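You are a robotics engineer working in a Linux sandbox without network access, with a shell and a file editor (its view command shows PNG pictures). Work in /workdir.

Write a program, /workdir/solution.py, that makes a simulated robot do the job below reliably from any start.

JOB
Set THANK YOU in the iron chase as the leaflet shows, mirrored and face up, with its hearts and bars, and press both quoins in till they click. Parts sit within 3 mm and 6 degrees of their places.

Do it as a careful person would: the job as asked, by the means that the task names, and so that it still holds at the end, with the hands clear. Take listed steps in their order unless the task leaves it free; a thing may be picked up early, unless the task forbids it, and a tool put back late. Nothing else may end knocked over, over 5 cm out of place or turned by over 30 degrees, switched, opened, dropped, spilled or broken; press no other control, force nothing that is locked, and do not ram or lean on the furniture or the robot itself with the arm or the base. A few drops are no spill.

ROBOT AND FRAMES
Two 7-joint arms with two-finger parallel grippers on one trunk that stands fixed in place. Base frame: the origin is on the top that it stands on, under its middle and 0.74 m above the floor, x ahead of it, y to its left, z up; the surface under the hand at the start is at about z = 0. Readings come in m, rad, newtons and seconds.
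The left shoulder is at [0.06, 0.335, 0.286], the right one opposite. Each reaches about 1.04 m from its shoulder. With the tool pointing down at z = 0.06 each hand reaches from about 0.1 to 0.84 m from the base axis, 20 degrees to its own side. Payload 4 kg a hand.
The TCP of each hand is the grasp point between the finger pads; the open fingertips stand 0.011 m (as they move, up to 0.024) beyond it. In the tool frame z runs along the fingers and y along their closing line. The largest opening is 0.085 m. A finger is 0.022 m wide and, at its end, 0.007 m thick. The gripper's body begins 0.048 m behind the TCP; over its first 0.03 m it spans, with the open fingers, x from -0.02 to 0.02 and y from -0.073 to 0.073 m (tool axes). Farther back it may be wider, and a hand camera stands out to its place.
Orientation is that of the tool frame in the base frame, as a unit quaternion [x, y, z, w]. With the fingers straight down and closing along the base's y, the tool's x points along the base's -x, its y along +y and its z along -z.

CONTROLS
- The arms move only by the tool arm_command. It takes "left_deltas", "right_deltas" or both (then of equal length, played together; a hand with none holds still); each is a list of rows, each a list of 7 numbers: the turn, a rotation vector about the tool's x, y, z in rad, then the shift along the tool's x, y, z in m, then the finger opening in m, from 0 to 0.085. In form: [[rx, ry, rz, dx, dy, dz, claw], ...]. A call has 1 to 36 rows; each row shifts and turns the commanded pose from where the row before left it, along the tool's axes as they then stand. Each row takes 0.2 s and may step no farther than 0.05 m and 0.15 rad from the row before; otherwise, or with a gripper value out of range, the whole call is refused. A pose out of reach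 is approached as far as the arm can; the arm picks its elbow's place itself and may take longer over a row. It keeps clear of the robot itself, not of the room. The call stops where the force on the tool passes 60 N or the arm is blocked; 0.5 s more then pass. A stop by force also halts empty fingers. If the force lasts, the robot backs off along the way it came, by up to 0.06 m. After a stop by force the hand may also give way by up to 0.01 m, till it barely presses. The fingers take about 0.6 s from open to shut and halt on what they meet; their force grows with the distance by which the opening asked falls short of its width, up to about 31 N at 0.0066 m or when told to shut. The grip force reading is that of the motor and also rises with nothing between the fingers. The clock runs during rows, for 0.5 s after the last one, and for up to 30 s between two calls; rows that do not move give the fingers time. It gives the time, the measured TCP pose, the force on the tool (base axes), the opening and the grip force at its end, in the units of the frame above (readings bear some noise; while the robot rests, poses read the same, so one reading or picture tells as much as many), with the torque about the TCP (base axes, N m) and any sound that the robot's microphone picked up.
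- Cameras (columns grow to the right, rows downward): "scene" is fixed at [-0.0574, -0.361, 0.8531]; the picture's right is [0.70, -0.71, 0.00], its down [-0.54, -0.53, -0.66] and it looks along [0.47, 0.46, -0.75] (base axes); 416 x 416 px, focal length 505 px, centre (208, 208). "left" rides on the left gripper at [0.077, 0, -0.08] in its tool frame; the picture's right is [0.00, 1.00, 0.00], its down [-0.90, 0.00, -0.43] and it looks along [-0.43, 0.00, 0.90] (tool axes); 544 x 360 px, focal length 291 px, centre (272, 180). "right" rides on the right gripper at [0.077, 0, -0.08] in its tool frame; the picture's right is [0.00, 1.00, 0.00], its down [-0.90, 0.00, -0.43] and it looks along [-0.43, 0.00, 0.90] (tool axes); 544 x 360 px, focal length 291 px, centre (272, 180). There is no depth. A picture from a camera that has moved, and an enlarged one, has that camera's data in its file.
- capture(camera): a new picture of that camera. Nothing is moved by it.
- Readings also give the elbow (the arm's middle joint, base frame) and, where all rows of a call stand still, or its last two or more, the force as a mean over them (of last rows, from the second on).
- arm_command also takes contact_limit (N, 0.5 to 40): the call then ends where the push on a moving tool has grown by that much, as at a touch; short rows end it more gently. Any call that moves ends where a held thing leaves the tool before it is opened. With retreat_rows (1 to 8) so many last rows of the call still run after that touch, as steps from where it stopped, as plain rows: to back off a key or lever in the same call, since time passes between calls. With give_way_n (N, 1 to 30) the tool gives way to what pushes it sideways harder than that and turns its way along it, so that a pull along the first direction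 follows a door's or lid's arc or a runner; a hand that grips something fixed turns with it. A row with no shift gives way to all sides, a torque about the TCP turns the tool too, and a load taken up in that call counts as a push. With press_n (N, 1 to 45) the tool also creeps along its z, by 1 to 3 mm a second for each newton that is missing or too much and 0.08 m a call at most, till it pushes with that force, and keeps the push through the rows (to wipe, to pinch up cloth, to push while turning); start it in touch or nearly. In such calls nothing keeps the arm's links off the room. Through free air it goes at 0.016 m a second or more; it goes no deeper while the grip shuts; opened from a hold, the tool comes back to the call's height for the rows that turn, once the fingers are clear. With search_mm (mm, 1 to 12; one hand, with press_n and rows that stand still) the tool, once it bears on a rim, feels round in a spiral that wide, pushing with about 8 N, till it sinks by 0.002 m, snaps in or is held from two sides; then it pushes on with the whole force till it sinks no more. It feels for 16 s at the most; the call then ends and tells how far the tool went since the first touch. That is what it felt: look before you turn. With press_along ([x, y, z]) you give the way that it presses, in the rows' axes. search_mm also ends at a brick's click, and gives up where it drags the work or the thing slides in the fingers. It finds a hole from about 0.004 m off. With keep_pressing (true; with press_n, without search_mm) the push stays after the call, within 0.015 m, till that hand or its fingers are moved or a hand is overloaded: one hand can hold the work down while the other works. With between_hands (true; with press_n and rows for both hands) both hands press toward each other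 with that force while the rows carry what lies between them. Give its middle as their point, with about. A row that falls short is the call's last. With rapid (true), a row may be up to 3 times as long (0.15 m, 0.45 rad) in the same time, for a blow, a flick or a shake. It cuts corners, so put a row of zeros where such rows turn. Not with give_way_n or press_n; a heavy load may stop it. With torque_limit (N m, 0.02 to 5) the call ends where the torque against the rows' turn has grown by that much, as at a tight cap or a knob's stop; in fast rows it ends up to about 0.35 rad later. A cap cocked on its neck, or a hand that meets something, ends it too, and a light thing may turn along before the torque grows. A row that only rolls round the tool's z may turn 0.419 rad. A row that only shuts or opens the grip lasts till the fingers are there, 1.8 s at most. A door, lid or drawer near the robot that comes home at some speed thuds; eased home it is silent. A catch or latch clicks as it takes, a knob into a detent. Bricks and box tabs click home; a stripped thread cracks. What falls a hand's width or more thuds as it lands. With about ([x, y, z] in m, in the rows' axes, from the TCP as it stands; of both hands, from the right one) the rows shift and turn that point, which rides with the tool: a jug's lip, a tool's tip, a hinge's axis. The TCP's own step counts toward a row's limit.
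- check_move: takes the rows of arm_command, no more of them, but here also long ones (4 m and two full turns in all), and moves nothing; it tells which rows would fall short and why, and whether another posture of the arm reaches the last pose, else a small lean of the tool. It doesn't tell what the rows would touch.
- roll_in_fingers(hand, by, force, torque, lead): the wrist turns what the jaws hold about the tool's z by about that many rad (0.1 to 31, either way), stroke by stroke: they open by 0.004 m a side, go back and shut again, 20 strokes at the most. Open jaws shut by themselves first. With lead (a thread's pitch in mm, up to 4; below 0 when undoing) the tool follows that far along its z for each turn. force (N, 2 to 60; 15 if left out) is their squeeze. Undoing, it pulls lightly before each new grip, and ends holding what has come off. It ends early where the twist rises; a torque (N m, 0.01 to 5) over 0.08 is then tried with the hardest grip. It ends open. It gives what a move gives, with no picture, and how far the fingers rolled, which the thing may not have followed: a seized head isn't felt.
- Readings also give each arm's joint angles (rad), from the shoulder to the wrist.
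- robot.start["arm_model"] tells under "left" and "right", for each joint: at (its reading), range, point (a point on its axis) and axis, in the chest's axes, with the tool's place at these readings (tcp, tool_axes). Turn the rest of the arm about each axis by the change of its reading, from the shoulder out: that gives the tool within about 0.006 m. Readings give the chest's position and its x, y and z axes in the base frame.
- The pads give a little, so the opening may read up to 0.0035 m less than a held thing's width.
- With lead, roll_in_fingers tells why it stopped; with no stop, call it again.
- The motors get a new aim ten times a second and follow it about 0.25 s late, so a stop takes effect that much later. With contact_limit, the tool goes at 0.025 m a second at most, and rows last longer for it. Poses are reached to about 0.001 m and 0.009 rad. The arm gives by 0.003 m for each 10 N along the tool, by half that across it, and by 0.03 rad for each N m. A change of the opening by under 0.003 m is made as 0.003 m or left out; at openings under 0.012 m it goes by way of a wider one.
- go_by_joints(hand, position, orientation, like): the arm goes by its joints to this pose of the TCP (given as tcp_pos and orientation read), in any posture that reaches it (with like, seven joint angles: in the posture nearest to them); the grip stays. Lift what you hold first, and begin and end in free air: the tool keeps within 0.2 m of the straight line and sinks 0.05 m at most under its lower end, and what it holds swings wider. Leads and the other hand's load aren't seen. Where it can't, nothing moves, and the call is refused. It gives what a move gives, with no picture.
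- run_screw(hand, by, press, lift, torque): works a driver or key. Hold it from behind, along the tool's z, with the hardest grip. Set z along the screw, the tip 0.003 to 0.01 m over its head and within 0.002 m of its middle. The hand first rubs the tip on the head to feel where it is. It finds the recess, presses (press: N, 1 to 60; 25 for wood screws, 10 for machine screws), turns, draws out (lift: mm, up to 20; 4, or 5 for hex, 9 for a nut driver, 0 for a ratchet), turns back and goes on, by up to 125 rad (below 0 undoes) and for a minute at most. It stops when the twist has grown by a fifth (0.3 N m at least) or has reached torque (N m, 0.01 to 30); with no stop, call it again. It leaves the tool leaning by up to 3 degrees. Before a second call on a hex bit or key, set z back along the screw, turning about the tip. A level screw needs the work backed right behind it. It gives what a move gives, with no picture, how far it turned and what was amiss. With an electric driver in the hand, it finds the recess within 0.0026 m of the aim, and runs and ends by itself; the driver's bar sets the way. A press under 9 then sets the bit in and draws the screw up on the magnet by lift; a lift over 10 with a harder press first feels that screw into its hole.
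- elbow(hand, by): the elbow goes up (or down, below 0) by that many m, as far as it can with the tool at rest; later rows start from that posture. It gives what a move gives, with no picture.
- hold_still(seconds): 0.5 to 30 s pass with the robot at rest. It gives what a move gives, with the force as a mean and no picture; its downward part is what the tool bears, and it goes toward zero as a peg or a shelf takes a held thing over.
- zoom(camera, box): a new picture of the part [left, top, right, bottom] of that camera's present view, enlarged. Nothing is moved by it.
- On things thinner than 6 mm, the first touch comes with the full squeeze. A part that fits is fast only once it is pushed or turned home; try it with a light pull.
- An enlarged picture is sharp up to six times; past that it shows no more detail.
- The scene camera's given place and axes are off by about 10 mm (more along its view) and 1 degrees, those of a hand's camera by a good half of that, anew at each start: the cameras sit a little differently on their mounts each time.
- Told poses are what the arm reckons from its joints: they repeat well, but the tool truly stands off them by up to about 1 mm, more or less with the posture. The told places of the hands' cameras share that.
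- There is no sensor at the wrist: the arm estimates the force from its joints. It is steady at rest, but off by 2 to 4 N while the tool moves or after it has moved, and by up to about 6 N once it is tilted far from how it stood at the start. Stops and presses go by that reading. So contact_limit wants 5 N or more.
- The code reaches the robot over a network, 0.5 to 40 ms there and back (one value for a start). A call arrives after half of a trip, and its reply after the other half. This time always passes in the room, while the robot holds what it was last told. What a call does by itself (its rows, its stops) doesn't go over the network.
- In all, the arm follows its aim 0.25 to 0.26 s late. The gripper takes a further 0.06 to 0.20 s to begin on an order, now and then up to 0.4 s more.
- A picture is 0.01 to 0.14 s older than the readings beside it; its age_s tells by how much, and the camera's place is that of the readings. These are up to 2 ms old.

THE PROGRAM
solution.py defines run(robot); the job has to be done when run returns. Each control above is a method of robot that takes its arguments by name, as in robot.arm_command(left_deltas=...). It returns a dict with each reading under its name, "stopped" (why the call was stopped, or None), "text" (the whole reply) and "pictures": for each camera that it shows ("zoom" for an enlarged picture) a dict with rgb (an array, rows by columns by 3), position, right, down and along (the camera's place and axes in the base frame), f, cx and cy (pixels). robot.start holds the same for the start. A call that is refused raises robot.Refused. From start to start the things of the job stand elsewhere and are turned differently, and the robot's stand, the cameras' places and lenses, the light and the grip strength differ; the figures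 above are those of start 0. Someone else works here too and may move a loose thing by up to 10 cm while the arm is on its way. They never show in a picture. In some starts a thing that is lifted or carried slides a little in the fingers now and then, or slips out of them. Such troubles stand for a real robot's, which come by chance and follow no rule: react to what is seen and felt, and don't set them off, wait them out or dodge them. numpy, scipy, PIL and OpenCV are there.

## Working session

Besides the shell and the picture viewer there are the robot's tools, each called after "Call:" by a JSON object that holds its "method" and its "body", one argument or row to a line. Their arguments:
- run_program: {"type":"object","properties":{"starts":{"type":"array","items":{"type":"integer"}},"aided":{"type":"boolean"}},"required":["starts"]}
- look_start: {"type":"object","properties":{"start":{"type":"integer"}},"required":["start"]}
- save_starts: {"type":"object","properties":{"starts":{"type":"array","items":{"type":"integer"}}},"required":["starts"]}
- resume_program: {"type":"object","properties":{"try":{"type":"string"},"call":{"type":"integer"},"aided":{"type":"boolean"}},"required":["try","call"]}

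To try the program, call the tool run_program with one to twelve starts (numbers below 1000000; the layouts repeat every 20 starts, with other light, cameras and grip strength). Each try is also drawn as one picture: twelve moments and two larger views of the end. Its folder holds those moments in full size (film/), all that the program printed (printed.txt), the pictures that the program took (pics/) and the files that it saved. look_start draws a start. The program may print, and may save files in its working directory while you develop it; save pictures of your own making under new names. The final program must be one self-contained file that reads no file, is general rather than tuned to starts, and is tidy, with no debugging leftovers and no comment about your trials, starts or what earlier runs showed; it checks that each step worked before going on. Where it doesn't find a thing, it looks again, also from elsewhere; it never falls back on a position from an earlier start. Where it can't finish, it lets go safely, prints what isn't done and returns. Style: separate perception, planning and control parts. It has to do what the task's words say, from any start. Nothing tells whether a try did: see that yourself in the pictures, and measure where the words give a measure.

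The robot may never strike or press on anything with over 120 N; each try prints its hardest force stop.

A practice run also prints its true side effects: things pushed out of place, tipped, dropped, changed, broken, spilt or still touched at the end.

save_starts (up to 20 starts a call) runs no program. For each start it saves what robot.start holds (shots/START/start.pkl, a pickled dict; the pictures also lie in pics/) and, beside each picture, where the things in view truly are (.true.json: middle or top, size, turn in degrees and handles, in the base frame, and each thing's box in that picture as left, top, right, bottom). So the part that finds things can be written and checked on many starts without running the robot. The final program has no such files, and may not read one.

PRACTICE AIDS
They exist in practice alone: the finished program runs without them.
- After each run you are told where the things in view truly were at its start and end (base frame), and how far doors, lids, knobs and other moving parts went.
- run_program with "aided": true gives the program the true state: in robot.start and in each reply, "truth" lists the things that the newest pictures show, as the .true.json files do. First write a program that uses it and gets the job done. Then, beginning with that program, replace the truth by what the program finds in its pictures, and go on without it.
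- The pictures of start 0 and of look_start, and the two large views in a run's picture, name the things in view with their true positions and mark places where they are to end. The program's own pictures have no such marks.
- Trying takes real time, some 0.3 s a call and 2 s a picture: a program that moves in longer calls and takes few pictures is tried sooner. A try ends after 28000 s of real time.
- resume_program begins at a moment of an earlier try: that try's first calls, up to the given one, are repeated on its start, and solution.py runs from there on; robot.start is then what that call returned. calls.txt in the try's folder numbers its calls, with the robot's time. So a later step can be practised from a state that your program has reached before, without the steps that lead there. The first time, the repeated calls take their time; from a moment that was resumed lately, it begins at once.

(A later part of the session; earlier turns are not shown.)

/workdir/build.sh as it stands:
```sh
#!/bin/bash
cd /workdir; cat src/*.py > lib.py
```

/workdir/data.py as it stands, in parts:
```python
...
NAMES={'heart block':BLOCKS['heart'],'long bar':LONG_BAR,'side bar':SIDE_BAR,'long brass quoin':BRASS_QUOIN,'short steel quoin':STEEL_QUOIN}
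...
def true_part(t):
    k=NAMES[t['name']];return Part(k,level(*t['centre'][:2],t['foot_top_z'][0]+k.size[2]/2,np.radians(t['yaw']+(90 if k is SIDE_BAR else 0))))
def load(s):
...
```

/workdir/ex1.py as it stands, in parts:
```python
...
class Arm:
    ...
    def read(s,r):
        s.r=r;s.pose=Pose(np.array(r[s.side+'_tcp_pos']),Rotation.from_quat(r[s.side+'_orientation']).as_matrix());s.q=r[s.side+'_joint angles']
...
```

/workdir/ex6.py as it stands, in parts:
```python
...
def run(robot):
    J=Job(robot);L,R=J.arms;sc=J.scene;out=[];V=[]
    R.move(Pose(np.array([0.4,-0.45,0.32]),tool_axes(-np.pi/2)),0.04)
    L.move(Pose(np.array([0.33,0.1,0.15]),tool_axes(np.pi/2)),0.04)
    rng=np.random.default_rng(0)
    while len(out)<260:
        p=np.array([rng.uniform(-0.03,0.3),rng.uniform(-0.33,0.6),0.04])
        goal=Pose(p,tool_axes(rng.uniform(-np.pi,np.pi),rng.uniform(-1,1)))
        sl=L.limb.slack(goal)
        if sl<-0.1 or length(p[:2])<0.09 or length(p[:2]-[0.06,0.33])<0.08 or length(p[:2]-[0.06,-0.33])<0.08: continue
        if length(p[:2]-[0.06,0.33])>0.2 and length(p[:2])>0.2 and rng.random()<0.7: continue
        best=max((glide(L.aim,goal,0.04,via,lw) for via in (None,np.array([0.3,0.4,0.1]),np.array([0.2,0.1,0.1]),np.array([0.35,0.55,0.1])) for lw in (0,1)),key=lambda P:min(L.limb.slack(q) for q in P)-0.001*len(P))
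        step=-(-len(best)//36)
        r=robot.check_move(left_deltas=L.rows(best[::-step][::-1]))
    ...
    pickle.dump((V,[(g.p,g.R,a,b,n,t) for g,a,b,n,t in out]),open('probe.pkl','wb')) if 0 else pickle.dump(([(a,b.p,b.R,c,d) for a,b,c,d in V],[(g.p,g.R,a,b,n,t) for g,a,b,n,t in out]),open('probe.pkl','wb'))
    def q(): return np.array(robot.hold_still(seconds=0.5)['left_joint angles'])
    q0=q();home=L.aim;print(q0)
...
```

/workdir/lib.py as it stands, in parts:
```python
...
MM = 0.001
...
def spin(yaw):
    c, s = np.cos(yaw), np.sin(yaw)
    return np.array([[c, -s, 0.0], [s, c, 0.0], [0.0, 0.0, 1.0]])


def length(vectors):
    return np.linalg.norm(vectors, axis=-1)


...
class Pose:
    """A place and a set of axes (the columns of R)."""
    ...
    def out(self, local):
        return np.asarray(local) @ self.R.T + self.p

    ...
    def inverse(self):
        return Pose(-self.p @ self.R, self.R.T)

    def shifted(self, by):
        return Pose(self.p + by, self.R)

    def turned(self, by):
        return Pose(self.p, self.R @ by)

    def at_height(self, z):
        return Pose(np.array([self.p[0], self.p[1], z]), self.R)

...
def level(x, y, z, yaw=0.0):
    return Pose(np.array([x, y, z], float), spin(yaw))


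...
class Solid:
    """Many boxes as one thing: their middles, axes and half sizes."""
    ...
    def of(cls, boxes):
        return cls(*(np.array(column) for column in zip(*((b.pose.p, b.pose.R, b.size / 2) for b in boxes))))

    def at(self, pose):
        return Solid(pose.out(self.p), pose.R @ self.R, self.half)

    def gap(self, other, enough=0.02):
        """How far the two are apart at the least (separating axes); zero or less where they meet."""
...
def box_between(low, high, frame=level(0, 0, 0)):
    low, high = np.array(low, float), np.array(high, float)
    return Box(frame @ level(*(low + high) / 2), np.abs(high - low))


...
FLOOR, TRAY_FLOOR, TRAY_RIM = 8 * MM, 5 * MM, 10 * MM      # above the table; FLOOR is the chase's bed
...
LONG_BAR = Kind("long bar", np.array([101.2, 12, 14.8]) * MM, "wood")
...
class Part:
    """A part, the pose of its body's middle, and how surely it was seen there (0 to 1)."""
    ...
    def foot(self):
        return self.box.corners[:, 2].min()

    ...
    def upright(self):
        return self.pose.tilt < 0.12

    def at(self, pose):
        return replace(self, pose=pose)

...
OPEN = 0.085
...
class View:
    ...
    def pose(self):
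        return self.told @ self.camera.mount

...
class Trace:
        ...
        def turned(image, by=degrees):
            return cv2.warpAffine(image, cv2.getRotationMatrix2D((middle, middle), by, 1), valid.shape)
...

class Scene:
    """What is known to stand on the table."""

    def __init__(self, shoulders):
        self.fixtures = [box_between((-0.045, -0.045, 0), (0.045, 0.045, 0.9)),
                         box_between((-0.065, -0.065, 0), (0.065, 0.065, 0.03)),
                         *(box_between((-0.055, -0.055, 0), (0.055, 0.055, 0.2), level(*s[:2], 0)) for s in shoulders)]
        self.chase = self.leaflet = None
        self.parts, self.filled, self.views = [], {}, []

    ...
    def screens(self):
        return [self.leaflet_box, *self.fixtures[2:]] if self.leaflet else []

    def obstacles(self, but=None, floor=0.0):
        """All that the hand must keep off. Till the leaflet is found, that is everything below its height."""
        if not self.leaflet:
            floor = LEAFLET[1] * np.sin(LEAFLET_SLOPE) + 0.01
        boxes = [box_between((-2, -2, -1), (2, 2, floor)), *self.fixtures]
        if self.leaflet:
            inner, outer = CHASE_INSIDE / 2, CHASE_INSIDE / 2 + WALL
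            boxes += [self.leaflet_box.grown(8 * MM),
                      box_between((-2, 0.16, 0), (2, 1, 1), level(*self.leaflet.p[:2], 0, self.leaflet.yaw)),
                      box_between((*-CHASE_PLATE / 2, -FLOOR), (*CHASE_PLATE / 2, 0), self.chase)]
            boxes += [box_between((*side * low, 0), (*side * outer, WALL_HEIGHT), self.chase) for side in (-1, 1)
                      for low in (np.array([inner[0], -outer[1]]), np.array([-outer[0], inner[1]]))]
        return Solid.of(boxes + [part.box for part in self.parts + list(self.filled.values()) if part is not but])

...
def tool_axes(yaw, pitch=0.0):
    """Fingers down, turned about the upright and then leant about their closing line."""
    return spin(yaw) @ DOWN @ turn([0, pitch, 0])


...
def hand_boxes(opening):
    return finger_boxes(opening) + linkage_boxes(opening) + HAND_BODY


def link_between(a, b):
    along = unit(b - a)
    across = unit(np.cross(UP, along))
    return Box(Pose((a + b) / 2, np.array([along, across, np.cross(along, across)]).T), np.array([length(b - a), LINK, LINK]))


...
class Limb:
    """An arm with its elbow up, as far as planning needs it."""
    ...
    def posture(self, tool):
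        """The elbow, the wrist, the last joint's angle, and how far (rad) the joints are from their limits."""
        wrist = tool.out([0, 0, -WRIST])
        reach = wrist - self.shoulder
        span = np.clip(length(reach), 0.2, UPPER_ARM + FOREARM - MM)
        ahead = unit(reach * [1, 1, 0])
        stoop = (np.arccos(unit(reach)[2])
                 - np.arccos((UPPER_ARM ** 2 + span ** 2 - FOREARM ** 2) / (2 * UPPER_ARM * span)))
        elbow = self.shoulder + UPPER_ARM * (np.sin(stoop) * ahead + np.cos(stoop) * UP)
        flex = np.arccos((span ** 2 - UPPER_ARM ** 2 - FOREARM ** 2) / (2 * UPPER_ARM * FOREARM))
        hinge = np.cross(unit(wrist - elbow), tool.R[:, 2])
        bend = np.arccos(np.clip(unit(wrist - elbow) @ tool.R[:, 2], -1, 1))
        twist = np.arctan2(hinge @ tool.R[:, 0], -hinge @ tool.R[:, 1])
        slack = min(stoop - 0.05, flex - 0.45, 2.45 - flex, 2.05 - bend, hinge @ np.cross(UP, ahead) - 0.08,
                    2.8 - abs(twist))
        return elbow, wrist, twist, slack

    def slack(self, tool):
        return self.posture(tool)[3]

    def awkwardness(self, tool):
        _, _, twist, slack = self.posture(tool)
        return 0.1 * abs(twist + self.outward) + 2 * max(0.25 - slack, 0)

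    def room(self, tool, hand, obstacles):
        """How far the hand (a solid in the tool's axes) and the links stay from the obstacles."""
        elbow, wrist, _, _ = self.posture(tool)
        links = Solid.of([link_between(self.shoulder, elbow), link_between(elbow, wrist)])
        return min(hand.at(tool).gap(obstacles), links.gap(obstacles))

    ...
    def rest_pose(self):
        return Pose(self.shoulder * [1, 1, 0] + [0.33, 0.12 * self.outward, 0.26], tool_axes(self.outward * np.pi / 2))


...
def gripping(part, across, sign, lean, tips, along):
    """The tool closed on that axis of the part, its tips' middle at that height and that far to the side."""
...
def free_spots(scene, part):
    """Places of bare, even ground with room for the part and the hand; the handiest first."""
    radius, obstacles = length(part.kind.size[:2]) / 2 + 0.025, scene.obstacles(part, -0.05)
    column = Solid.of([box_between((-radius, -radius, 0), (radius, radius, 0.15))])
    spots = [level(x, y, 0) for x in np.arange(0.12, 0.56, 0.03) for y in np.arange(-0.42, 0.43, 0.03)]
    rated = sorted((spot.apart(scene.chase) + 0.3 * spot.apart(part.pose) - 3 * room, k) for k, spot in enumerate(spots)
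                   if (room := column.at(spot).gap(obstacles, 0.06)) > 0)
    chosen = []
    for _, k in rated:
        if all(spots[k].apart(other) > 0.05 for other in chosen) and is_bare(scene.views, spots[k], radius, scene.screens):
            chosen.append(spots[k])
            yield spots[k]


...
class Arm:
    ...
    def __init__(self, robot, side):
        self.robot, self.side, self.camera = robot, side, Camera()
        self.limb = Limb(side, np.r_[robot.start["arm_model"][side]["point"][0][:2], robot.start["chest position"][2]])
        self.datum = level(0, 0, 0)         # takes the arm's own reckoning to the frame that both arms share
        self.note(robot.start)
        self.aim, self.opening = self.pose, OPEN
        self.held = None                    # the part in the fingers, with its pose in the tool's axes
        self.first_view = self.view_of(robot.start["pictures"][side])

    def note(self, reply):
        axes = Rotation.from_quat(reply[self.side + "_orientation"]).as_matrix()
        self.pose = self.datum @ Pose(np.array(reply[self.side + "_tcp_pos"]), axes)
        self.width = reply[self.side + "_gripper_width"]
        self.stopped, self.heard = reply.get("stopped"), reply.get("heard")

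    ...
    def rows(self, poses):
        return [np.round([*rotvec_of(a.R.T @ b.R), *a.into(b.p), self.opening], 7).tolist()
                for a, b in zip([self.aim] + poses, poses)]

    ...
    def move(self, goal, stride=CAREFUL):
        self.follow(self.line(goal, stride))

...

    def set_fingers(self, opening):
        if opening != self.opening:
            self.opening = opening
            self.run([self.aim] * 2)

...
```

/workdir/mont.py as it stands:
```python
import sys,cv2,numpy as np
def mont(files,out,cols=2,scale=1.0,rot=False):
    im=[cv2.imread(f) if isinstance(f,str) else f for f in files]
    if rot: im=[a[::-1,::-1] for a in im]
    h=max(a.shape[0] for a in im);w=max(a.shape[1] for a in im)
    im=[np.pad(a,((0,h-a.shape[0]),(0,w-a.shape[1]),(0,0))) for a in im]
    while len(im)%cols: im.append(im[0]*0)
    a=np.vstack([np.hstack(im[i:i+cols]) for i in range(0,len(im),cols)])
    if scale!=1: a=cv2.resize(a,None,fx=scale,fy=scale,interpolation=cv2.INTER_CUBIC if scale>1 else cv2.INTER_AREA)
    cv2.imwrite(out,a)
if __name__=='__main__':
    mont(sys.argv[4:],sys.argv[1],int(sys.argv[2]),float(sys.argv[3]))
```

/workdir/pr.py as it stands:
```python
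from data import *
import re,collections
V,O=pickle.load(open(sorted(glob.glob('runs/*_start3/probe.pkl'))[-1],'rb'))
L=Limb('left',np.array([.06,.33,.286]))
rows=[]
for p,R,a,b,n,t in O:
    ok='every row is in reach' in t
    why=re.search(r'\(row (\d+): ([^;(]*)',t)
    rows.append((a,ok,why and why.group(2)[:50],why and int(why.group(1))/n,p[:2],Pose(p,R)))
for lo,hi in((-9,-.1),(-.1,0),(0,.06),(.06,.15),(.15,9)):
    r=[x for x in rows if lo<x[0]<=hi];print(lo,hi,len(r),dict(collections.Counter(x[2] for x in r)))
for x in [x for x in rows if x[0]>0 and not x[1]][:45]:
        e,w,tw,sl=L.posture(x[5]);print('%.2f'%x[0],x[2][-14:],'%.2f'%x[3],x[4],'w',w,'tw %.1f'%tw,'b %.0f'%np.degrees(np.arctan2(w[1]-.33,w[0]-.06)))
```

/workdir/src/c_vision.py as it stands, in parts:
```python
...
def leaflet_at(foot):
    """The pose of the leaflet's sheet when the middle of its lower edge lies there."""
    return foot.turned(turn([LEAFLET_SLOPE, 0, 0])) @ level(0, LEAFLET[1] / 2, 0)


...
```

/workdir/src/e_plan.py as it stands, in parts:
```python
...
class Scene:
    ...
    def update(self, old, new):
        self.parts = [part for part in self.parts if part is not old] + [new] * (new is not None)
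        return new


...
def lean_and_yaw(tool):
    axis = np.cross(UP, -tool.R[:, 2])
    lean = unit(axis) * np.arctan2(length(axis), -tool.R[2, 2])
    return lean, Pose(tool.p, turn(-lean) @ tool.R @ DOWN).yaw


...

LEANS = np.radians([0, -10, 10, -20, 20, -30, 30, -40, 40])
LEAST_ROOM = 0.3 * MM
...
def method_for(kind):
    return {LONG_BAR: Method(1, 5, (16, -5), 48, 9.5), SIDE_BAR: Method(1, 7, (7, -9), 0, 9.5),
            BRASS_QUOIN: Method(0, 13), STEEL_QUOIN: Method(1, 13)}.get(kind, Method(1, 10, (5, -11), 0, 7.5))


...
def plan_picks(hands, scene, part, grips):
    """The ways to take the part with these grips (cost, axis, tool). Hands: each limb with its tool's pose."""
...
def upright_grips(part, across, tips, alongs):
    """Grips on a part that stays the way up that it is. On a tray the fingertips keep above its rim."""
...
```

```bash
cd /workdir && python3 - <<'E'
from data import *
for s in range(20):
    st=pickle.load(open(f'shots/{s}/start.pkl','rb'))
    print(s,*[f"{np.array(st[h+'_tcp_pos'])} {np.array(st[h+'_joint angles'])}" for h in('left','right')])
for s in range(10):
    d=load(s);print(s,[ (np.array(q)[:3]) for h,p,q in d['D']['survey']][::3], np.array(d['D']['left'][1]),np.array(d['D']['left'][2])[:3])
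E
head -5 runs/014_start3/calls.txt
```

```text
0 [0.42 0.2  0.34] [-0.04  0.2  -0.5   1.55  0.1   1.41  2.68] [ 0.43 -0.16  0.33] [-0.12  0.33 -0.77  1.49  0.23  1.42  2.48]
1 [0.43 0.63 0.28] [-0.54  0.41  0.23  1.44 -0.09  1.3  -2.37] [0.37 0.06 0.26] [ 0.9   0.49  0.02  1.36 -0.01  1.3   2.25]
2 [0.44 0.31 0.34] [-0.84  0.46 -1.35  1.54  0.45  1.5   2.63] [ 0.37 -0.05  0.35] [ 0.64  0.27 -0.12  1.42  0.03  1.46  2.38]
3 [0.37 0.27 0.35] [ 1.94 -0.31  1.41  1.74  0.31  1.46  2.57] [ 0.45 -0.09  0.25] [ 0.2   0.45 -0.51  1.53  0.23  1.22  2.39]
4 [0.45 0.3  0.34] [-0.79  0.49 -1.36  1.5   0.48  1.53  2.58] [ 0.46 -0.06  0.26] [ 0.36  0.48 -0.38  1.44  0.18  1.26  2.39]
5 [0.46 0.29 0.26] [-0.72  0.58 -1.3   1.67  0.57  1.34  2.47] [ 0.45 -0.11  0.31] [ 0.14  0.38 -0.55  1.43  0.2   1.39  2.44]
6 [0.49 0.4  0.32] [ 0.59  0.44  1.16  1.49 -0.4   1.47 -2.58] [ 0.44 -0.13  0.28] [ 0.02  0.38 -0.65  1.55  0.24  1.28  2.44]
7 [0.49 0.23 0.29] [-0.5   0.64 -1.26  1.49  0.61  1.46  2.37] [ 0.43 -0.16  0.26] [-0.1   0.38 -0.73  1.67  0.27  1.2   2.45]
8 [0.42 0.19 0.34] [-0.13  0.24 -0.65  1.54  0.15  1.41  2.61] [ 0.48 -0.26  0.32] [-0.61  0.58 -1.33  1.46  0.57  1.53  2.44]
9 [0.5  0.34 0.26] [ 0.76  0.59  1.27  1.61 -0.57  1.37 -2.56] [ 0.45 -0.09  0.29] [ 0.21  0.43 -0.53  1.44  0.22  1.33  2.4 ]
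10 [0.5  0.33 0.29] [ 0.72  0.49  1.15  1.55 -0.45  1.4  -2.68] [ 0.44 -0.14  0.24] [-0.02  0.41 -0.67  1.65  0.27  1.18  2.42]
11 [0.43 0.16 0.34] [-0.07  0.3  -0.68  1.47  0.19  1.44  2.53] [ 0.43 -0.16  0.32] [-0.13  0.33 -0.76  1.54  0.23  1.37  2.49]
12 [0.51 0.36 0.29] [ 0.38  0.4   0.67  1.48 -0.25  1.34 -2.83] [ 0.45 -0.1   0.32] [ 0.25  0.38 -0.42  1.4   0.15  1.4   2.47]
13 [0.49 0.34 0.26] [ 0.73  0.51  1.16  1.64 -0.48  1.32 -2.63] [ 0.45 -0.1   0.26] [ 0.2   0.43 -0.51  1.52  0.22  1.25  2.41]
14 [0.4  0.22 0.33] [-0.68  0.48 -1.49  1.62  0.48  1.49  2.3 ] [ 0.45 -0.1   0.24] [ 0.18  0.45 -0.52  1.56  0.23  1.19  2.4 ]
15 [0.48 0.25 0.26] [-0.19  0.39 -0.54  1.59  0.21  1.23  2.75] [ 0.48 -0.25  0.34] [-0.53  0.5  -1.17  1.4   0.46  1.53  2.54]
16 [0.48 0.26 0.33] [-0.43  0.4  -0.89  1.45  0.3   1.45  2.68] [ 0.44 -0.14  0.28] [-0.01  0.36 -0.64  1.58  0.22  1.27  2.47]
17 [0.5  0.35 0.33] [ 0.6   0.43  1.03  1.42 -0.37  1.49 -2.73] [ 0.44 -0.14  0.33] [-0.02  0.36 -0.72  1.44  0.23  1.43  2.45]
18 [0.42 0.19 0.27] [-0.23  0.31 -0.77  1.72  0.23  1.2   2.54] [ 0.37 -0.07  0.35] [ 0.52  0.23 -0.23  1.47  0.05  1.45  2.4 ]
19 [0.44 0.14 0.34] [ 0.09  0.31 -0.53  1.41  0.15  1.46  2.53] [ 0.48 -0.25  0.33] [-0.55  0.56 -1.26  1.41  0.53  1.54  2.47]
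0 [array([-0.71,  0.35, -0.26]), array([-0.87, -0.66, -0.97]), array([-0.56,  0.34, -0.03]), array([-0.64, -0.46, -1.02])] [-2.44 -0.07 -2.    1.75 -0.07  1.36  2.02] [-2.44 -0.07 -2.  ]
1 [array([-0.1 ,  0.36,  0.61]), array([ 0.19, -0.17, -0.61]), array([-0.83,  0.37, -0.43]), array([-0.96, -0.75, -0.93])] [-2.51 -0.06 -2.09  1.74 -0.06  1.37  2.  ] [-2.51 -0.06 -2.09]
2 [array([-0.18,  0.35,  0.5 ]), array([ 0.05, -0.18, -0.71]), array([-1.15,  0.51, -0.99]), array([-0.18, -0.23, -0.87])] [-1.25  0.07 -1.    1.74  0.06  1.36  1.81] [-1.25  0.07 -1.  ]
3 [array([-0.52,  0.33,  0.01]), array([-0.58, -0.41, -1.02]), array([ 1.82, -0.58,  1.9 ]), array([ 0.75, -0.14, -0.15])] [ 0.09  0.    0.39  1.78 -0.    1.36  1.88] [0.09 0.   0.39]
4 [array([-0.41,  0.34,  0.16]), array([-0.36, -0.3 , -0.96]), array([-1.16,  0.52, -1.01]), array([-0.18, -0.23, -0.86])] [-1.2   0.06 -0.95  1.75  0.05  1.36  1.82] [-1.2   0.06 -0.95]
5 [array([-0.54,  0.33, -0.02]), array([-0.62, -0.44, -1.02]), array([-1.17,  0.52, -1.02]), array([-0.16, -0.23, -0.85])] [-0.98  0.04 -0.71  1.75  0.03  1.36  1.84] [-0.98  0.04 -0.71]
6 [array([-0.63,  0.34, -0.13]), array([-0.75, -0.54, -1.01]), array([-0.13,  0.36,  0.57]), array([ 0.12, -0.18, -0.66])] [-0.65  0.03 -0.36  1.76  0.01  1.36  1.86] [-0.65  0.03 -0.36]
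7 [array([-0.7 ,  0.35, -0.24]), array([-0.86, -0.64, -0.98]), array([-1.15,  0.51, -1.  ]), array([-0.2 , -0.23, -0.88])] [-0.92  0.04 -0.64  1.75  0.03  1.36  1.84] [-0.92  0.04 -0.64]
8 [array([-1.18,  0.54, -1.05]), array([-0.15, -0.23, -0.85]), array([-0.64,  0.34, -0.16]), array([-0.78, -0.57, -1.  ])] [-2.16 -0.21 -1.58  1.75 -0.22  1.4   2.19] [-2.2  -0.16 -1.67]
9 [array([-0.52,  0.33,  0.01]), array([-0.59, -0.41, -1.02]), array([-0.09,  0.37,  0.63]), array([ 0.2 , -0.17, -0.59])] [-0.23  0.01  0.07  1.77 -0.    1.36  1.87] [-0.23  0.01  0.07]
1 3.1 s arm_command
2 6.5 s arm_command
3 6.6 s check_move
4 6.6 s check_move
5 6.7 s check_move
```

```bash
cd /workdir && python3 - <<'E'
s=open('src/e_plan.py').read()
s=s.replace('''        """The elbow, the wrist, the last joint's angle, and how far (rad) the joints are from their limits."""''','''        """The elbow, the wrist, the joints' angles, and how far (rad) these are from their limits."""''')
s=s.replace('''        return elbow, wrist, twist, slack
''','''        bearing = np.arctan2(ahead[1], ahead[0])
        return elbow, wrist, [-self.outward * bearing, stoop, 0.0, flex, 0.0, bend, -self.outward * twist], slack
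''')
s=s.replace('''        _, _, twist, slack = self.posture(tool)
        return 0.1 * abs(twist + self.outward) + 2''','''        _, _, joints, slack = self.posture(tool)
        return 0.1 * abs(joints[6] - 1) + 2''')
s=s.replace('''        self.fixtures = [box_between((-0.045, -0.045, 0), (0.045, 0.045, 0.9)),
                         box_between((-0.065, -0.065, 0), (0.065, 0.065, 0.03)),
                         *(box_between((-0.055, -0.055, 0), (0.055, 0.055, 0.2), level(*s[:2], 0)) for s in shoulders)]
''','''        self.robot = [box_between((-0.06, -0.025, 0), (0.022, 0.025, 0.9)),
                      box_between((-0.1, -0.036, 0), (0.082, 0.036, 0.095)), *column(level(0, 0, 0), 0.06, 0.06),
                      *(box for shoulder in shoulders for box in column(level(*shoulder[:2], 0), 0.052, 0.2))]
''')
s=s.replace('self.fixtures[2:]','self.robot').replace('*self.fixtures]','*self.robot]')
s=s.replace('''class Scene:''','''def column(foot, radius, height):
    """Four boxes that together make an eight-sided column."""
    half = np.array([radius, radius * np.tan(np.pi / 8)])
    return [box_between((*-half, 0), (*half, height), foot.turned(spin(k * np.pi / 4))) for k in range(4)]


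class Scene:''')
s=s.replace('''    column = Solid.of([box_between((-radius, -radius, 0), (radius, radius, 0.15))])
''','''    space = Solid.of(column(level(0, 0, 0), radius, 0.15))
''').replace('column.at(spot)','space.at(spot)')
open('src/e_plan.py','w').write(s)
s=open('src/f_control.py').read()
s=s.replace('''    def set_fingers(''','''    def unwind(self, goal):
        """Goes to the goal by the joints, and arrives with the elbow upright."""
        own = self.datum.inverse() @ goal
        self.note(self.robot.go_by_joints(hand=self.side, position=own.p.tolist(), like=self.limb.posture(goal)[2],
                                          orientation=Rotation.from_matrix(own.R).as_quat().tolist()))
        self.aim = self.pose

    def set_fingers(''')
s=s.replace('''        self.stopped, self.heard''','''        self.joints = reply[self.side + "_joint angles"]
        self.stopped, self.heard''')
open('src/f_control.py','w').write(s)

s=open('ex6.py').read()
s=s[:s.index("    def q():")]
s=s.replace("    R.move(Pose(np.array([0.4,-0.45,0.32]),tool_axes(-np.pi/2)),0.04)\n",'''    for A in (R,L):
        A.move(A.aim.at_height(max(0.33,A.aim.p[2])),0.04)
        g=A.limb.rest_pose.shifted([0.06,0,0.07]);q=A.joints
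        A.unwind(g);print(np.array(q),np.array(A.limb.posture(g)[2]),np.array(A.joints),(A.pose.p-g.p)*1e3,A.stopped)
''').replace("    rng=","    print(np.array(L.joints))\n    rng=").replace("len(out)<260","len(out)<(260 if robot.start['left_joint angles'][1]<0 else 0)")
open('ex6.py','w').write(s)
s=open('pr.py').read()
s=s.replace("'tw %.1f'%tw","np.array(tw)[[0,1,3,5,6]]").replace(",'b %.0f'%np.degrees(np.arctan2(w[1]-.33,w[0]-.06))","")
open('pr.py','w').write(s)
E
./build.sh; cat lib.py ex6.py > solution.py
```

```text
(no output)
```

Call:
{"method": "run_program", "body": {
  "starts": [3,1]
}}

```text
start 3: the program ran to its end; ended at 29 s after 265 calls; force stops 0; side effects: none; picture: runs/015_start3/film.png
truly, at the start (base frame, m): letter k block middle [0.414, 0.139, 0.017], turned -123.0 degrees; letter n block middle [0.246, 0.149, 0.017], turned -30.0 degrees; letter a block middle [0.448, 0.445, 0.012], turned 50.0 degrees; letter h block middle [0.347, 0.322, 0.017], turned 129.0 degrees; letter t block middle [0.173, 0.063, 0.012], turned -54.0 degrees; heart block middle [0.074, 0.243, 0.012], turned -177.0 degrees; letter u block middle [0.398, 0.281, 0.017], turned -158.0 degrees; letter o block middle [0.55, 0.34, 0.012], turned -140.0 degrees; letter y block middle [0.343, 0.091, 0.012], turned 85.0 degrees; heart block middle [0.107, 0.047, 0.012], turned 37.0 degrees; long bar middle [0.416, -0.164, 0.008], turned -9.0 degrees; long bar middle [0.293, -0.36, 0.013], turned -157.0 degrees; side bar middle [0.414, -0.288, 0.013], turned -103.0 degrees; long brass quoin middle [0.205, -0.056, 0.01], turned 125.0 degrees; type forme leaflet middle [0.592, -0.038, 0.133], turned -90.0 degrees; letter r block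 middle [0.338, 0.267, 0.017], turned -94.0 degrees
truly, at the end (base frame, m): letter k block middle [0.414, 0.139, 0.017], turned -123.0 degrees; letter n block middle [0.246, 0.149, 0.017], turned -30.0 degrees; letter a block middle [0.448, 0.445, 0.012], turned 50.0 degrees; letter h block middle [0.347, 0.322, 0.017], turned 129.0 degrees; letter t block middle [0.173, 0.063, 0.012], turned -54.0 degrees; heart block middle [0.074, 0.243, 0.012], turned -177.0 degrees; letter u block middle [0.398, 0.281, 0.017], turned -158.0 degrees; letter o block middle [0.55, 0.34, 0.012], turned -140.0 degrees; letter y block middle [0.343, 0.091, 0.012], turned 85.0 degrees; heart block middle [0.107, 0.047, 0.012], turned 37.0 degrees; long bar middle [0.416, -0.164, 0.008], turned -9.0 degrees; long bar middle [0.293, -0.36, 0.013], turned -157.0 degrees; side bar middle [0.414, -0.288, 0.013], turned -103.0 degrees; long brass quoin middle [0.205, -0.056, 0.01], turned 125.0 degrees; wood type tray middle [0.338, 0.24, 0.005], turned -90.0 degrees; letter e block middle [0.406, 0.24, 0.017], turned -86.0 degrees
[ 0.2   0.4  -0.53  1.34  0.2   1.45  2.42] [-0.3   0.24  0.    1.51  0.    1.39  1.87] [-0.34  0.24 -0.04  1.51  0.01  1.4   1.87] [-0.1 -0.1  0.2] None
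[ 1.94 -0.31  1.41  1.74  0.31  1.46  2.57] [-0.3   0.24  0.    1.51  0.    1.39  1.87] [-0.3   0.24  0.01  1.51 -0.    1.39  1.87] [0.2 0.  0. ] None
[ 0.46  0.35 -0.31  2.03  0.14  0.79  0.72]

start 1: the program ran to its end; ended at 22 s after 5 calls; force stops 0; side effects: none; picture: runs/015_start1/film.png
truly, at the start (base frame, m): letter k block middle [0.37, 0.351, 0.017], turned 173.0 degrees; letter n block middle [0.251, 0.149, 0.017], turned 57.0 degrees; letter a block middle [0.435, 0.434, 0.012], turned -24.0 degrees; letter h block middle [0.264, 0.275, 0.017], turned 45.0 degrees; letter t block middle [0.122, 0.275, 0.012], turned 51.0 degrees; heart block middle [0.421, 0.291, 0.017], turned -108.0 degrees; letter u block middle [0.266, 0.202, 0.017], turned 8.0 degrees; letter o block middle [0.51, 0.342, 0.012], turned -130.0 degrees; letter y block middle [0.142, 0.167, 0.012], turned -105.0 degrees; heart block middle [0.308, 0.436, 0.012], turned 66.0 degrees; long bar middle [0.38, -0.413, 0.013], turned 1.0 degrees; side bar middle [0.449, -0.129, 0.008], turned -115.0 degrees; short steel quoin middle [0.319, -0.256, 0.015], turned -179.0 degrees; long brass quoin middle [0.162, 0.047, 0.01], turned -32.0 degrees; handle block middle [0.398, 0.674, 0.036], turned -90.0 degrees; cross screw middle [0.398, 0.541, 0.014], turned -90.0 degrees
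truly, at the end (base frame, m): letter k block middle [0.37, 0.351, 0.017], turned 173.0 degrees; letter n block middle [0.251, 0.149, 0.017], turned 57.0 degrees; letter a block middle [0.435, 0.434, 0.012], turned -24.0 degrees; letter h block middle [0.264, 0.275, 0.017], turned 45.0 degrees; letter t block middle [0.122, 0.275, 0.012], turned 51.0 degrees; letter u block middle [0.266, 0.202, 0.017], turned 8.0 degrees; letter o block middle [0.51, 0.342, 0.012], turned -130.0 degrees; letter y block middle [0.142, 0.167, 0.012], turned -105.0 degrees; heart block middle [0.308, 0.436, 0.012], turned 66.0 degrees; long bar middle [0.38, -0.413, 0.013], turned 1.0 degrees; side bar middle [0.449, -0.129, 0.008], turned -115.0 degrees; short steel quoin middle [0.319, -0.256, 0.015], turned -179.0 degrees; long brass quoin middle [0.162, 0.047, 0.01], turned -32.0 degrees; wood type tray middle [0.338, 0.24, 0.005], turned -90.0 degrees; letter e block middle [0.406, 0.24, 0.017], turned -86.0 degrees; letter r block middle [0.338, 0.267, 0.017], turned -94.0 degrees
[ 0.9   0.46  0.    1.19 -0.    1.49  2.25] [-0.3   0.24  0.    1.51  0.    1.39  1.87] [-0.29  0.24  0.02  1.51 -0.01  1.4   1.88] [-0.2 -0.2  0.6] None
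[-0.53  0.39  0.24  1.3  -0.09  1.46 -2.37] [-0.3   0.24  0.    1.51  0.    1.39  1.87] [-0.31  0.24 -0.01  1.51  0.    1.39  1.87] [-0.4  0.3  0. ] None
[ 0.46  0.35 -0.32  2.04  0.15  0.78  0.7 ]
```

```bash
cd /workdir && cat runs/015*/printed.txt; python3 pr.py
```

```text
[ 0.9   0.46  0.    1.19 -0.    1.49  2.25] [-0.3   0.24  0.    1.51  0.    1.39  1.87] [-0.29  0.24  0.02  1.51 -0.01  1.4   1.88] [-0.2 -0.2  0.6] None
[-0.53  0.39  0.24  1.3  -0.09  1.46 -2.37] [-0.3   0.24  0.    1.51  0.    1.39  1.87] [-0.31  0.24 -0.01  1.51  0.    1.39  1.87] [-0.4  0.3  0. ] None
[ 0.46  0.35 -0.32  2.04  0.15  0.78  0.7 ]
[ 0.2   0.4  -0.53  1.34  0.2   1.45  2.42] [-0.3   0.24  0.    1.51  0.    1.39  1.87] [-0.34  0.24 -0.04  1.51  0.01  1.4   1.87] [-0.1 -0.1  0.2] None
[ 1.94 -0.31  1.41  1.74  0.31  1.46  2.57] [-0.3   0.24  0.    1.51  0.    1.39  1.87] [-0.3   0.24  0.01  1.51 -0.    1.39  1.87] [0.2 0.  0. ] None
[ 0.46  0.35 -0.31  2.03  0.14  0.79  0.72]
-9 -0.1 6 {'joint 4 at its end ': 5, None: 1}
-0.1 0 45 {None: 33, "the arm would meet the robot's body": 10, 'the arm would meet the other arm': 2}
0 0.06 35 {None: 29, "the arm would meet the robot's body": 6}
0.06 0.15 34 {None: 26, "the arm would meet the robot's body": 8}
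0.15 9 140 {None: 110, "the arm would meet the robot's body": 23, 'the arm would meet the other arm': 7}
0.29 e robot's body 1.00 [0.02 0.09] w [ 0.07 -0.06  0.31] [ 1.56  0.73  2.04  0.9  -0.13]
0.26 e robot's body 0.89 [-0.01  0.13] w [-0.01 -0.05  0.29] [ 1.76  0.77  2.06  0.95 -0.06]
0.33  the other arm 1.00 [ 0.11 -0.16] w [ 0.13 -0.29  0.32] [ 1.45  1.06  1.1   1.44 -0.07]
0.30 e robot's body 1.00 [ 0.01 -0.21] w [ 0.06 -0.25  0.34] [ 1.57  0.91  1.35  1.   -0.88]
0.08 e robot's body 0.89 [0.07 0.07] w [-0.01  0.03  0.34] [1.81 0.57 2.32 0.49 0.44]
0.14 e robot's body 0.70 [-0.03  0.12] w [-0.21 -0.02  0.25] [2.22 0.9  1.88 1.17 0.09]
0.24  the other arm 0.80 [ 0.16 -0.22] w [ 0.04 -0.36  0.29] [1.6  1.28 0.69 1.71 0.6 ]
0.26 e robot's body 1.00 [ 0.18 -0.01] w [-0.05 -0.1   0.22] [1.83 0.99 1.84 1.16 0.27]
0.28 e robot's body 1.00 [ 0.07 -0.08] w [ 0.2  -0.04  0.32] [ 1.21  0.71  2.04  0.62 -0.73]
0.31  the other arm 0.83 [ 0.  -0.2] w [ 0.05 -0.34  0.31] [ 1.59  1.18  0.84  1.61 -0.3 ]
0.32  the other arm 0.91 [ 0.28 -0.27] w [ 0.12 -0.32  0.3 ] [1.48 1.13 0.97 1.21 1.12]
0.31 e robot's body 0.85 [-0.02 -0.11] w [ 0.21 -0.14  0.25] [ 1.27  0.97  1.68  1.12 -0.49]
0.11 e robot's body 0.83 [0.1  0.02] w [-0.06  0.01  0.31] [1.91 0.69 2.2  0.67 0.37]
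0.13 e robot's body 0.90 [ 0.23 -0.09] w [ 0.07 -0.28  0.22] [ 1.55  1.18  1.19  1.57 -2.67]
0.12 e robot's body 0.73 [ 0.01 -0.12] w [-0.13 -0.03  0.3 ] [ 2.05  0.76  1.99  0.64 -2.45]
0.26 e robot's body 0.90 [ 0.03 -0.11] w [ 0.07 -0.07  0.34] [1.54 0.65 2.02 0.38 1.29]
0.05 e robot's body 0.92 [0.11 0.04] w [-0.04  0.04  0.31] [1.9  0.65 2.32 0.58 0.3 ]
0.00 e robot's body 1.00 [0.07 0.1 ] w [-0.05  0.06  0.32] [1.97 0.6  2.37 0.54 0.25]
0.23 e robot's body 0.77 [ 0.11 -0.07] w [-0.1  -0.09  0.27] [1.94 0.89 1.83 1.01 0.44]
0.04 e robot's body 1.00 [0.09 0.03] w [0.05 0.05 0.35] [1.61 0.51 2.41 0.19 1.41]
0.28 e robot's body 0.89 [0.07 0.09] w [-0.07 -0.12  0.21] [1.85 1.03 1.75 1.35 0.11]
0.29 e robot's body 1.00 [ 0.11 -0.27] w [ 0.31 -0.31  0.28] [ 1.2   1.27  0.74  1.56 -0.86]
0.27 e robot's body 0.91 [-0.01 -0.1 ] w [-0.03 -0.09  0.35] [ 1.78  0.67  1.91  0.55 -1.44]
0.08 e robot's body 0.92 [0.18 0.01] w [-0.04  0.01  0.25] [1.88 0.84 2.23 0.83 0.09]
0.05 e robot's body 0.87 [ 0.14 -0.05] w [-0.07 -0.09  0.26] [ 1.87  0.88  1.9   0.98 -2.75]
0.03 e robot's body 1.00 [0.16 0.32] w [0.24 0.54 0.25] [-0.84  0.87  2.42  0.71  0.08]
0.30  the other arm 0.83 [ 0.23 -0.28] w [ 0.03 -0.31  0.27] [1.62 1.17 1.01 1.26 0.99]
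0.32  the other arm 0.89 [ 0.09 -0.11] w [ 0.04 -0.29  0.29] [1.6  1.08 1.16 1.53 0.19]
0.10 e robot's body 0.92 [ 0.14 -0.28] w [ 0.14 -0.37  0.34] [1.46 1.27 0.55 1.61 0.14]
0.10 e robot's body 1.00 [0.16 0.16] w [-0.03  0.04  0.26] [ 1.86  0.82  2.34  0.77 -0.02]
0.28 e robot's body 0.92 [ 0.   -0.19] w [-0.1  -0.18  0.33] [ 1.88  0.86  1.53  0.87 -2.07]
0.30 e robot's body 1.00 [0.03 0.08] w [-0.01 -0.16  0.22] [1.71 1.02 1.67 1.38 0.01]
0.32 e robot's body 1.00 [-0.01 -0.22] w [ 0.22 -0.25  0.24] [ 1.3   1.14  1.21  1.34 -0.73]
0.32 e robot's body 0.93 [ 0.02 -0.23] w [ 0.24 -0.25  0.27] [1.28 1.1  1.21 1.26 2.33]
0.21 e robot's body 1.00 [0.08 0.04] w [ 0.04 -0.02  0.34] [1.62 0.6  2.18 0.58 0.36]
0.29 e robot's body 0.89 [ 0.07 -0.07] w [ 0.05 -0.11  0.35] [1.6  0.69 1.89 0.7  0.37]
0.28 e robot's body 1.00 [ 0.1 -0. ] w [ 0.08 -0.05  0.35] [1.51 0.61 2.09 0.58 0.35]
0.31 e robot's body 1.00 [ 0.15 -0.3 ] w [ 0.19 -0.29  0.35] [ 1.37  1.03  1.05  1.07 -1.5 ]
0.19  the other arm 0.83 [-0.   -0.21] w [ 0.   -0.37  0.31] [ 1.65  1.26  0.64  1.75 -0.1 ]
0.28 e robot's body 1.00 [ 0.06 -0.22] w [-0.05 -0.18  0.33] [ 1.78  0.85  1.58  0.75 -1.89]
0.26 e robot's body 1.00 [0.03 0.09] w [ 0.   -0.07  0.3 ] [1.72 0.75 2.02 0.93 0.03]
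0.03 e robot's body 0.75 [0.05 0.08] w [-0.17  0.04  0.26] [2.24 0.83 2.14 0.91 0.15]
0.23 e robot's body 1.00 [0.11 0.02] w [ 0.12 -0.    0.35] [ 1.4   0.56  2.21  0.44 -0.23]
0.33 e robot's body 1.00 [ 0.01 -0.19] w [ 0.23 -0.28  0.24] [ 1.3   1.19  1.07  1.51 -0.66]
```

```bash
cd /workdir && cat > pr.py <<'E'
from data import *
import re,collections
V,O=pickle.load(open(sorted(glob.glob('runs/*_start3/probe.pkl'))[-1],'rb'))
L=Limb('left',np.array([.06,.33,.286]))
sc=Scene([L.shoulder,L.shoulder*[1,-1,1]])
G=dict(post=sc.robot[:1],plate=sc.robot[1:6],own=sc.robot[6:10],other=sc.robot[10:])
hand=Solid.of(hand_boxes(OPEN));rows=[]
for p,R,a,b,n,t in O:
    ok='every row is in reach' in t
    if not ok and 'body' not in t: continue
    T=Pose(p,R);e,w,q,sl=L.posture(T);links=Solid.of([link_between(L.shoulder,e),link_between(e,w)])
    g={k:hand.at(T).gap(Solid.of(v),0.08) for k,v in G.items()};g['link']=links.gap(Solid.of(sc.robot[:1]),0.08)
    k=min(g,key=g.get);rows.append((k,round(g[k]*1000),ok))
for k in list(G)+['link']:
    print(k,'ok',sorted(g for a,g,ok in rows if a==k and ok and g<50));print(k,'NO',sorted(g for a,g,ok in rows if a==k and not ok))
E
python3 pr.py
```

```text
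post ok [-31, -19, 18, 26]
post NO [-63, -57]
plate ok [-30, -27, -24, -18, -16, -16, -15, -15, -14, -12, -4, -3, 0, 0, 1, 2, 2, 2, 4, 4, 8, 9, 9, 9, 9, 10, 10, 13, 14, 15, 15, 16, 16, 18, 20, 24, 25, 25, 26, 27, 27, 27, 30, 33, 34, 34, 39, 44, 45, 46]
plate NO [-40, -40, -36, -36, -33, -29, -22, -19, -16, -11, -10, -3]
own ok [7, 12, 18, 22, 23, 24, 28, 35, 36, 37, 48]
own NO [-40, -19, -5]
other ok [10, 22, 22, 23, 28, 45]
other NO [-44, -34, -31, -27, -20, -17, -11, 4]
link ok [-71, -69, -69, -66, -62, -62, -61, -56, -54, -52, -51, -45, -45, -44, -44, -43, -40, -37, -36, -26, -25, -7, -1, 4, 8, 12, 25, 32, 32, 35, 40, 46]
link NO [-88, -86, -80, -79, -78, -75, -74, -73, -71, -70, -65, -62, -62, -61, -52, -52, -49, -31, -27, -26, -23, -15]
```

```bash
cd /workdir && python3 - <<'E'
s=open('src/e_plan.py').read()
s=s.replace("LEANS = np.radians([0, -10, 10, -20, 20, -30, 30, -40, 40])","LEANS = np.radians([0, *range(10, 61, 10), *range(-10, -61, -10)])")
open('src/e_plan.py','w').write(s)
E
./build.sh; cat > p2.py <<'E'
from data import *
import sys,time,json
limbs=[Limb('left',np.array([.06,.33,.286])),Limb('right',np.array([.06,-.33,.286]))]
for s in range(20):
    T={}
    for f in glob.glob(f'shots/{s}/pics/*.true.json'):
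        d=json.load(open(f))
        for t in (d if isinstance(d,list) else d['things']): T[(t['name'],tuple(t.get('centre',())))]=t
    if s<10: T.update(load(s)['D']['truth'])
    T=list(T.values());lf=[t for t in T if t['name']=='type forme leaflet'][0]['centre']
    sc=Scene([l.shoulder for l in limbs]);sc.leaflet=leaflet_at(level(lf[0]-0.0965,lf[1],0,-np.pi/2));sc.chase=level(lf[0]-0.235,lf[1]+0.02,FLOOR,-np.pi/2)
    sc.parts=[true_part(t) for t in T if t['name'] in NAMES];out=[]
    for part in sc.parts:
        r=min(length(part.pose.p[:2]-c) for c in([.06,.33],[.06,-.33],[0,0]))
        if r>0.19 or part.kind.name in 'ERS': continue
        kind,grips=part.kind,[]
        for across in (axis for axis in (0, 1) if kind.size[axis] < OPEN - 8 * MM):
            play = max(kind.size[1 - across] / 2 - 12 * MM, 5 * MM)
            alongs = [(share * 3 * MM, share * (play - 3 * MM)) for share in (0, -1, 1)]
            grips += upright_grips(part, across, min(method_for(kind).tips, 10) * MM, alongs)
        P=sorted(plan_picks({l:(l.rest_pose,0) for l in limbs},sc,part,grips),key=lambda p:p.cost)
        out.append(f"{kind.name[:6]}{part.pose.p[:2]} r{r:.2f} "+(f"{P[0].limb.side[0]} ln{np.degrees(length(lean_and_yaw(P[0].tool)[0])):.0f} c{P[0].cost:.1f}" if P else 'NONE %.0f'%np.degrees(part.pose.yaw)))
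    print(s,len(sc.parts),' | '.join(out))
E
OMP_NUM_THREADS=1 python3 p2.py
```

```text
0 18 heart[0.18 0.27] r0.14 r ln0 c0.2 | Y[0.11 0.17] r0.17 r ln0 c0.1 | long b[0.19 0.  ] r0.19 l ln0 c0.0 | steel [ 0.16 -0.25] r0.13 l ln0 c0.2
1 17 T[0.12 0.28] r0.08 r ln10 c0.9 | Y[0.14 0.17] r0.18 r ln0 c0.1 | brass [0.16 0.05] r0.17 r ln0 c0.1 | long b[ 0.13 -0.16] r0.18 l ln0 c0.1
2 18 A[0.19 0.37] r0.14 r ln10 c0.6 | heart[0.17 0.28] r0.12 r ln0 c0.2
3 18 T[0.17 0.06] r0.18 r ln0 c0.0 | heart[0.07 0.24] r0.09 l ln40 c2.5 | heart[0.11 0.05] r0.12 r ln10 c0.7 | steel [ 0.16 -0.21] r0.16 l ln0 c0.1
4 18 N[0.22 0.23] r0.19 r ln0 c0.2 | A[0.17 0.23] r0.14 r ln0 c0.2 | heart[0.18 0.28] r0.12 r ln0 c0.1 | side b[ 0.22 -0.39] r0.17 l ln10 c0.6
5 17 K[0.16 0.19] r0.18 r ln0 c0.1
6 17 brass [ 0.15 -0.34] r0.09 l ln20 c2.1
7 17 K[0.15 0.27] r0.11 r ln10 c0.8 | O[ 0.18 -0.01] r0.19 l ln0 c0.0 | long b[ 0.13 -0.23] r0.12 l ln0 c0.5 | brass [ 0.22 -0.24] r0.18 l ln0 c0.1 | A[0.14 0.11] r0.18 r ln0 c0.1
8 17 
9 17 N[-0.01  0.12] r0.12 r ln20 c1.2 | H[ 0.12 -0.08] r0.15 l ln0 c0.1 | heart[0.14 0.05] r0.14 r ln0 c0.1 | long b[ 0.02 -0.16] r0.16 NONE 127 | steel [ 0.14 -0.02] r0.14 l ln0 c0.1 | Y[0.13 0.43] r0.12 l ln40 c2.5
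10 14 U[ 0.13 -0.16] r0.19 l ln0 c0.1 | steel [ 0.07 -0.21] r0.12 l ln10 c1.0
11 15 A[ 0.13 -0.02] r0.13 l ln0 c0.2 | H[0.2  0.33] r0.14 r ln0 c0.1 | heart[0.09 0.07] r0.11 r ln10 c0.9 | long b[ 0.16 -0.24] r0.14 l ln0 c0.2 | long b[ 0.25 -0.34] r0.19 l ln0 c0.2 | steel [ 0.14 -0.46] r0.15 l ln20 c1.1
12 15 T[0.11 0.1 ] r0.15 r ln0 c0.0 | long b[ 0.17 -0.18] r0.18 l ln0 c0.1Traceback (most recent call last):
  File "/workdir/p2.py", line 10, in <module>
    T=list(T.values());lf=[t for t in T if t['name']=='type forme leaflet'][0]['centre']
                          ~~~~~~~~~~~~~~~~~~~~~~~~~~~~~~~~~~~~~~~~~~~~~~~~~^^^
IndexError: list index out of range
```

```bash
cd /workdir && sed -i "s/lf=\[t for t in T if t\['name'\]=='type forme leaflet'\]\[0\]\['centre'\]/lf=([t['centre'] for t in T if t['name']=='type forme leaflet']+[[.55,-.05]])[0]/; s/for s in range(20)/for s in range(13,20)/" p2.py; OMP_NUM_THREADS=1 python3 p2.py; python3 - <<'E'
from data import *
limbs=[Limb('left',np.array([.06,.33,.286])),Limb('right',np.array([.06,-.33,.286]))]
sc=Scene([l.shoulder for l in limbs]);sc.leaflet=leaflet_at(level(.4,0,0,-np.pi/2));sc.chase=level(.27,0,FLOOR,-np.pi/2)
part=Part(LONG_BAR,level(.018,-.162,.0074,np.radians(127)))
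ob=sc.obstacles()
for l in limbs:
  for sign in(1,-1):
    for along in(-.04,.04):
      print(l.side,sign,along,[(round(l.slack(t),2),round(l.room(t,Solid.of(hand_boxes(.028)),ob)*1e3)) for t in[gripping(part,1,sign,np.radians(a),.008,along) for a in range(-60,61,15)]])
E
```

```text
13 15 N[ 0.12 -0.12] r0.17 l ln0 c0.1 | heart[0.19 0.  ] r0.19 l ln0 c0.0 | side b[ 0.14 -0.22] r0.14 l ln0 c0.1
14 15 long b[ 0.14 -0.23] r0.13 l ln0 c0.5
15 16 
16 15 
17 14 U[ 0.18 -0.07] r0.19 l ln0 c0.1 | Y[0.12 0.22] r0.13 r ln0 c0.2
18 16 T[0.18 0.21] r0.17 r ln0 c0.1 | side b[ 0.2 -0.2] r0.19 l ln0 c0.1
19 15 O[0.12 0.08] r0.15 r ln0 c0.2 | Y[0.14 0.02] r0.15 r ln0 c0.1
left 1 -0.04 [(np.float64(-0.34), -31), (np.float64(-0.11), -30), (np.float64(0.46), -35), (np.float64(0.81), -35), (np.float64(0.6), -24), (np.float64(0.3), -66), (np.float64(-0.03), -76), (np.float64(-0.3), -27), (np.float64(-0.4), -33)]
left 1 0.04 [(np.float64(0.01), -35), (np.float64(0.39), -34), (np.float64(0.74), -27), (np.float64(0.72), -21), (np.float64(0.5), -63), (np.float64(0.22), -77), (np.float64(-0.05), -23), (np.float64(-0.25), -39), (np.float64(-0.24), -61)]
left -1 -0.04 [(np.float64(-0.4), -51), (np.float64(-0.3), -31), (np.float64(-0.03), -76), (np.float64(0.3), -66), (np.float64(0.34), -24), (np.float64(0.16), -18), (np.float64(0.11), -30), (np.float64(-0.11), -30), (np.float64(-0.34), -35)]
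left -1 0.04 [(np.float64(-0.24), -61), (np.float64(-0.22), -43), (np.float64(-0.05), -42), (np.float64(0.22), -77), (np.float64(0.45), -63), (np.float64(0.2), -21), (np.float64(0.1), -6), (np.float64(0.08), -30), (np.float64(0.01), -30)]
right 1 -0.04 [(np.float64(-0.18), -31), (np.float64(-0.22), -30), (np.float64(-0.23), -35), (np.float64(-0.27), -35), (np.float64(-0.22), 0), (np.float64(-0.33), 5), (np.float64(-0.31), -30), (np.float64(-0.31), -23), (np.float64(-0.32), -33)]
right 1 0.04 [(np.float64(-0.31), -35), (np.float64(-0.56), -34), (np.float64(-0.68), -27), (np.float64(-0.45), 5), (np.float64(-0.16), 8), (np.float64(-0.24), -29), (np.float64(-0.27), -23), (np.float64(-0.28), -39), (np.float64(-0.29), -61)]
right -1 -0.04 [(np.float64(0.52), -51), (np.float64(0.31), -31), (np.float64(0.08), -30), (np.float64(-0.15), 5), (np.float64(-0.22), 8), (np.float64(-0.27), -18), (np.float64(-0.23), -30), (np.float64(-0.22), -30), (np.float64(-0.18), -35)]
right -1 0.04 [(np.float64(0.64), -61), (np.float64(0.57), -43), (np.float64(0.34), -42), (np.float64(0.09), -29), (np.float64(-0.16), 4), (np.float64(-0.45), 5), (np.float64(-0.68), -6), (np.float64(-0.56), -30), (np.float64(-0.31), -30)]
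```

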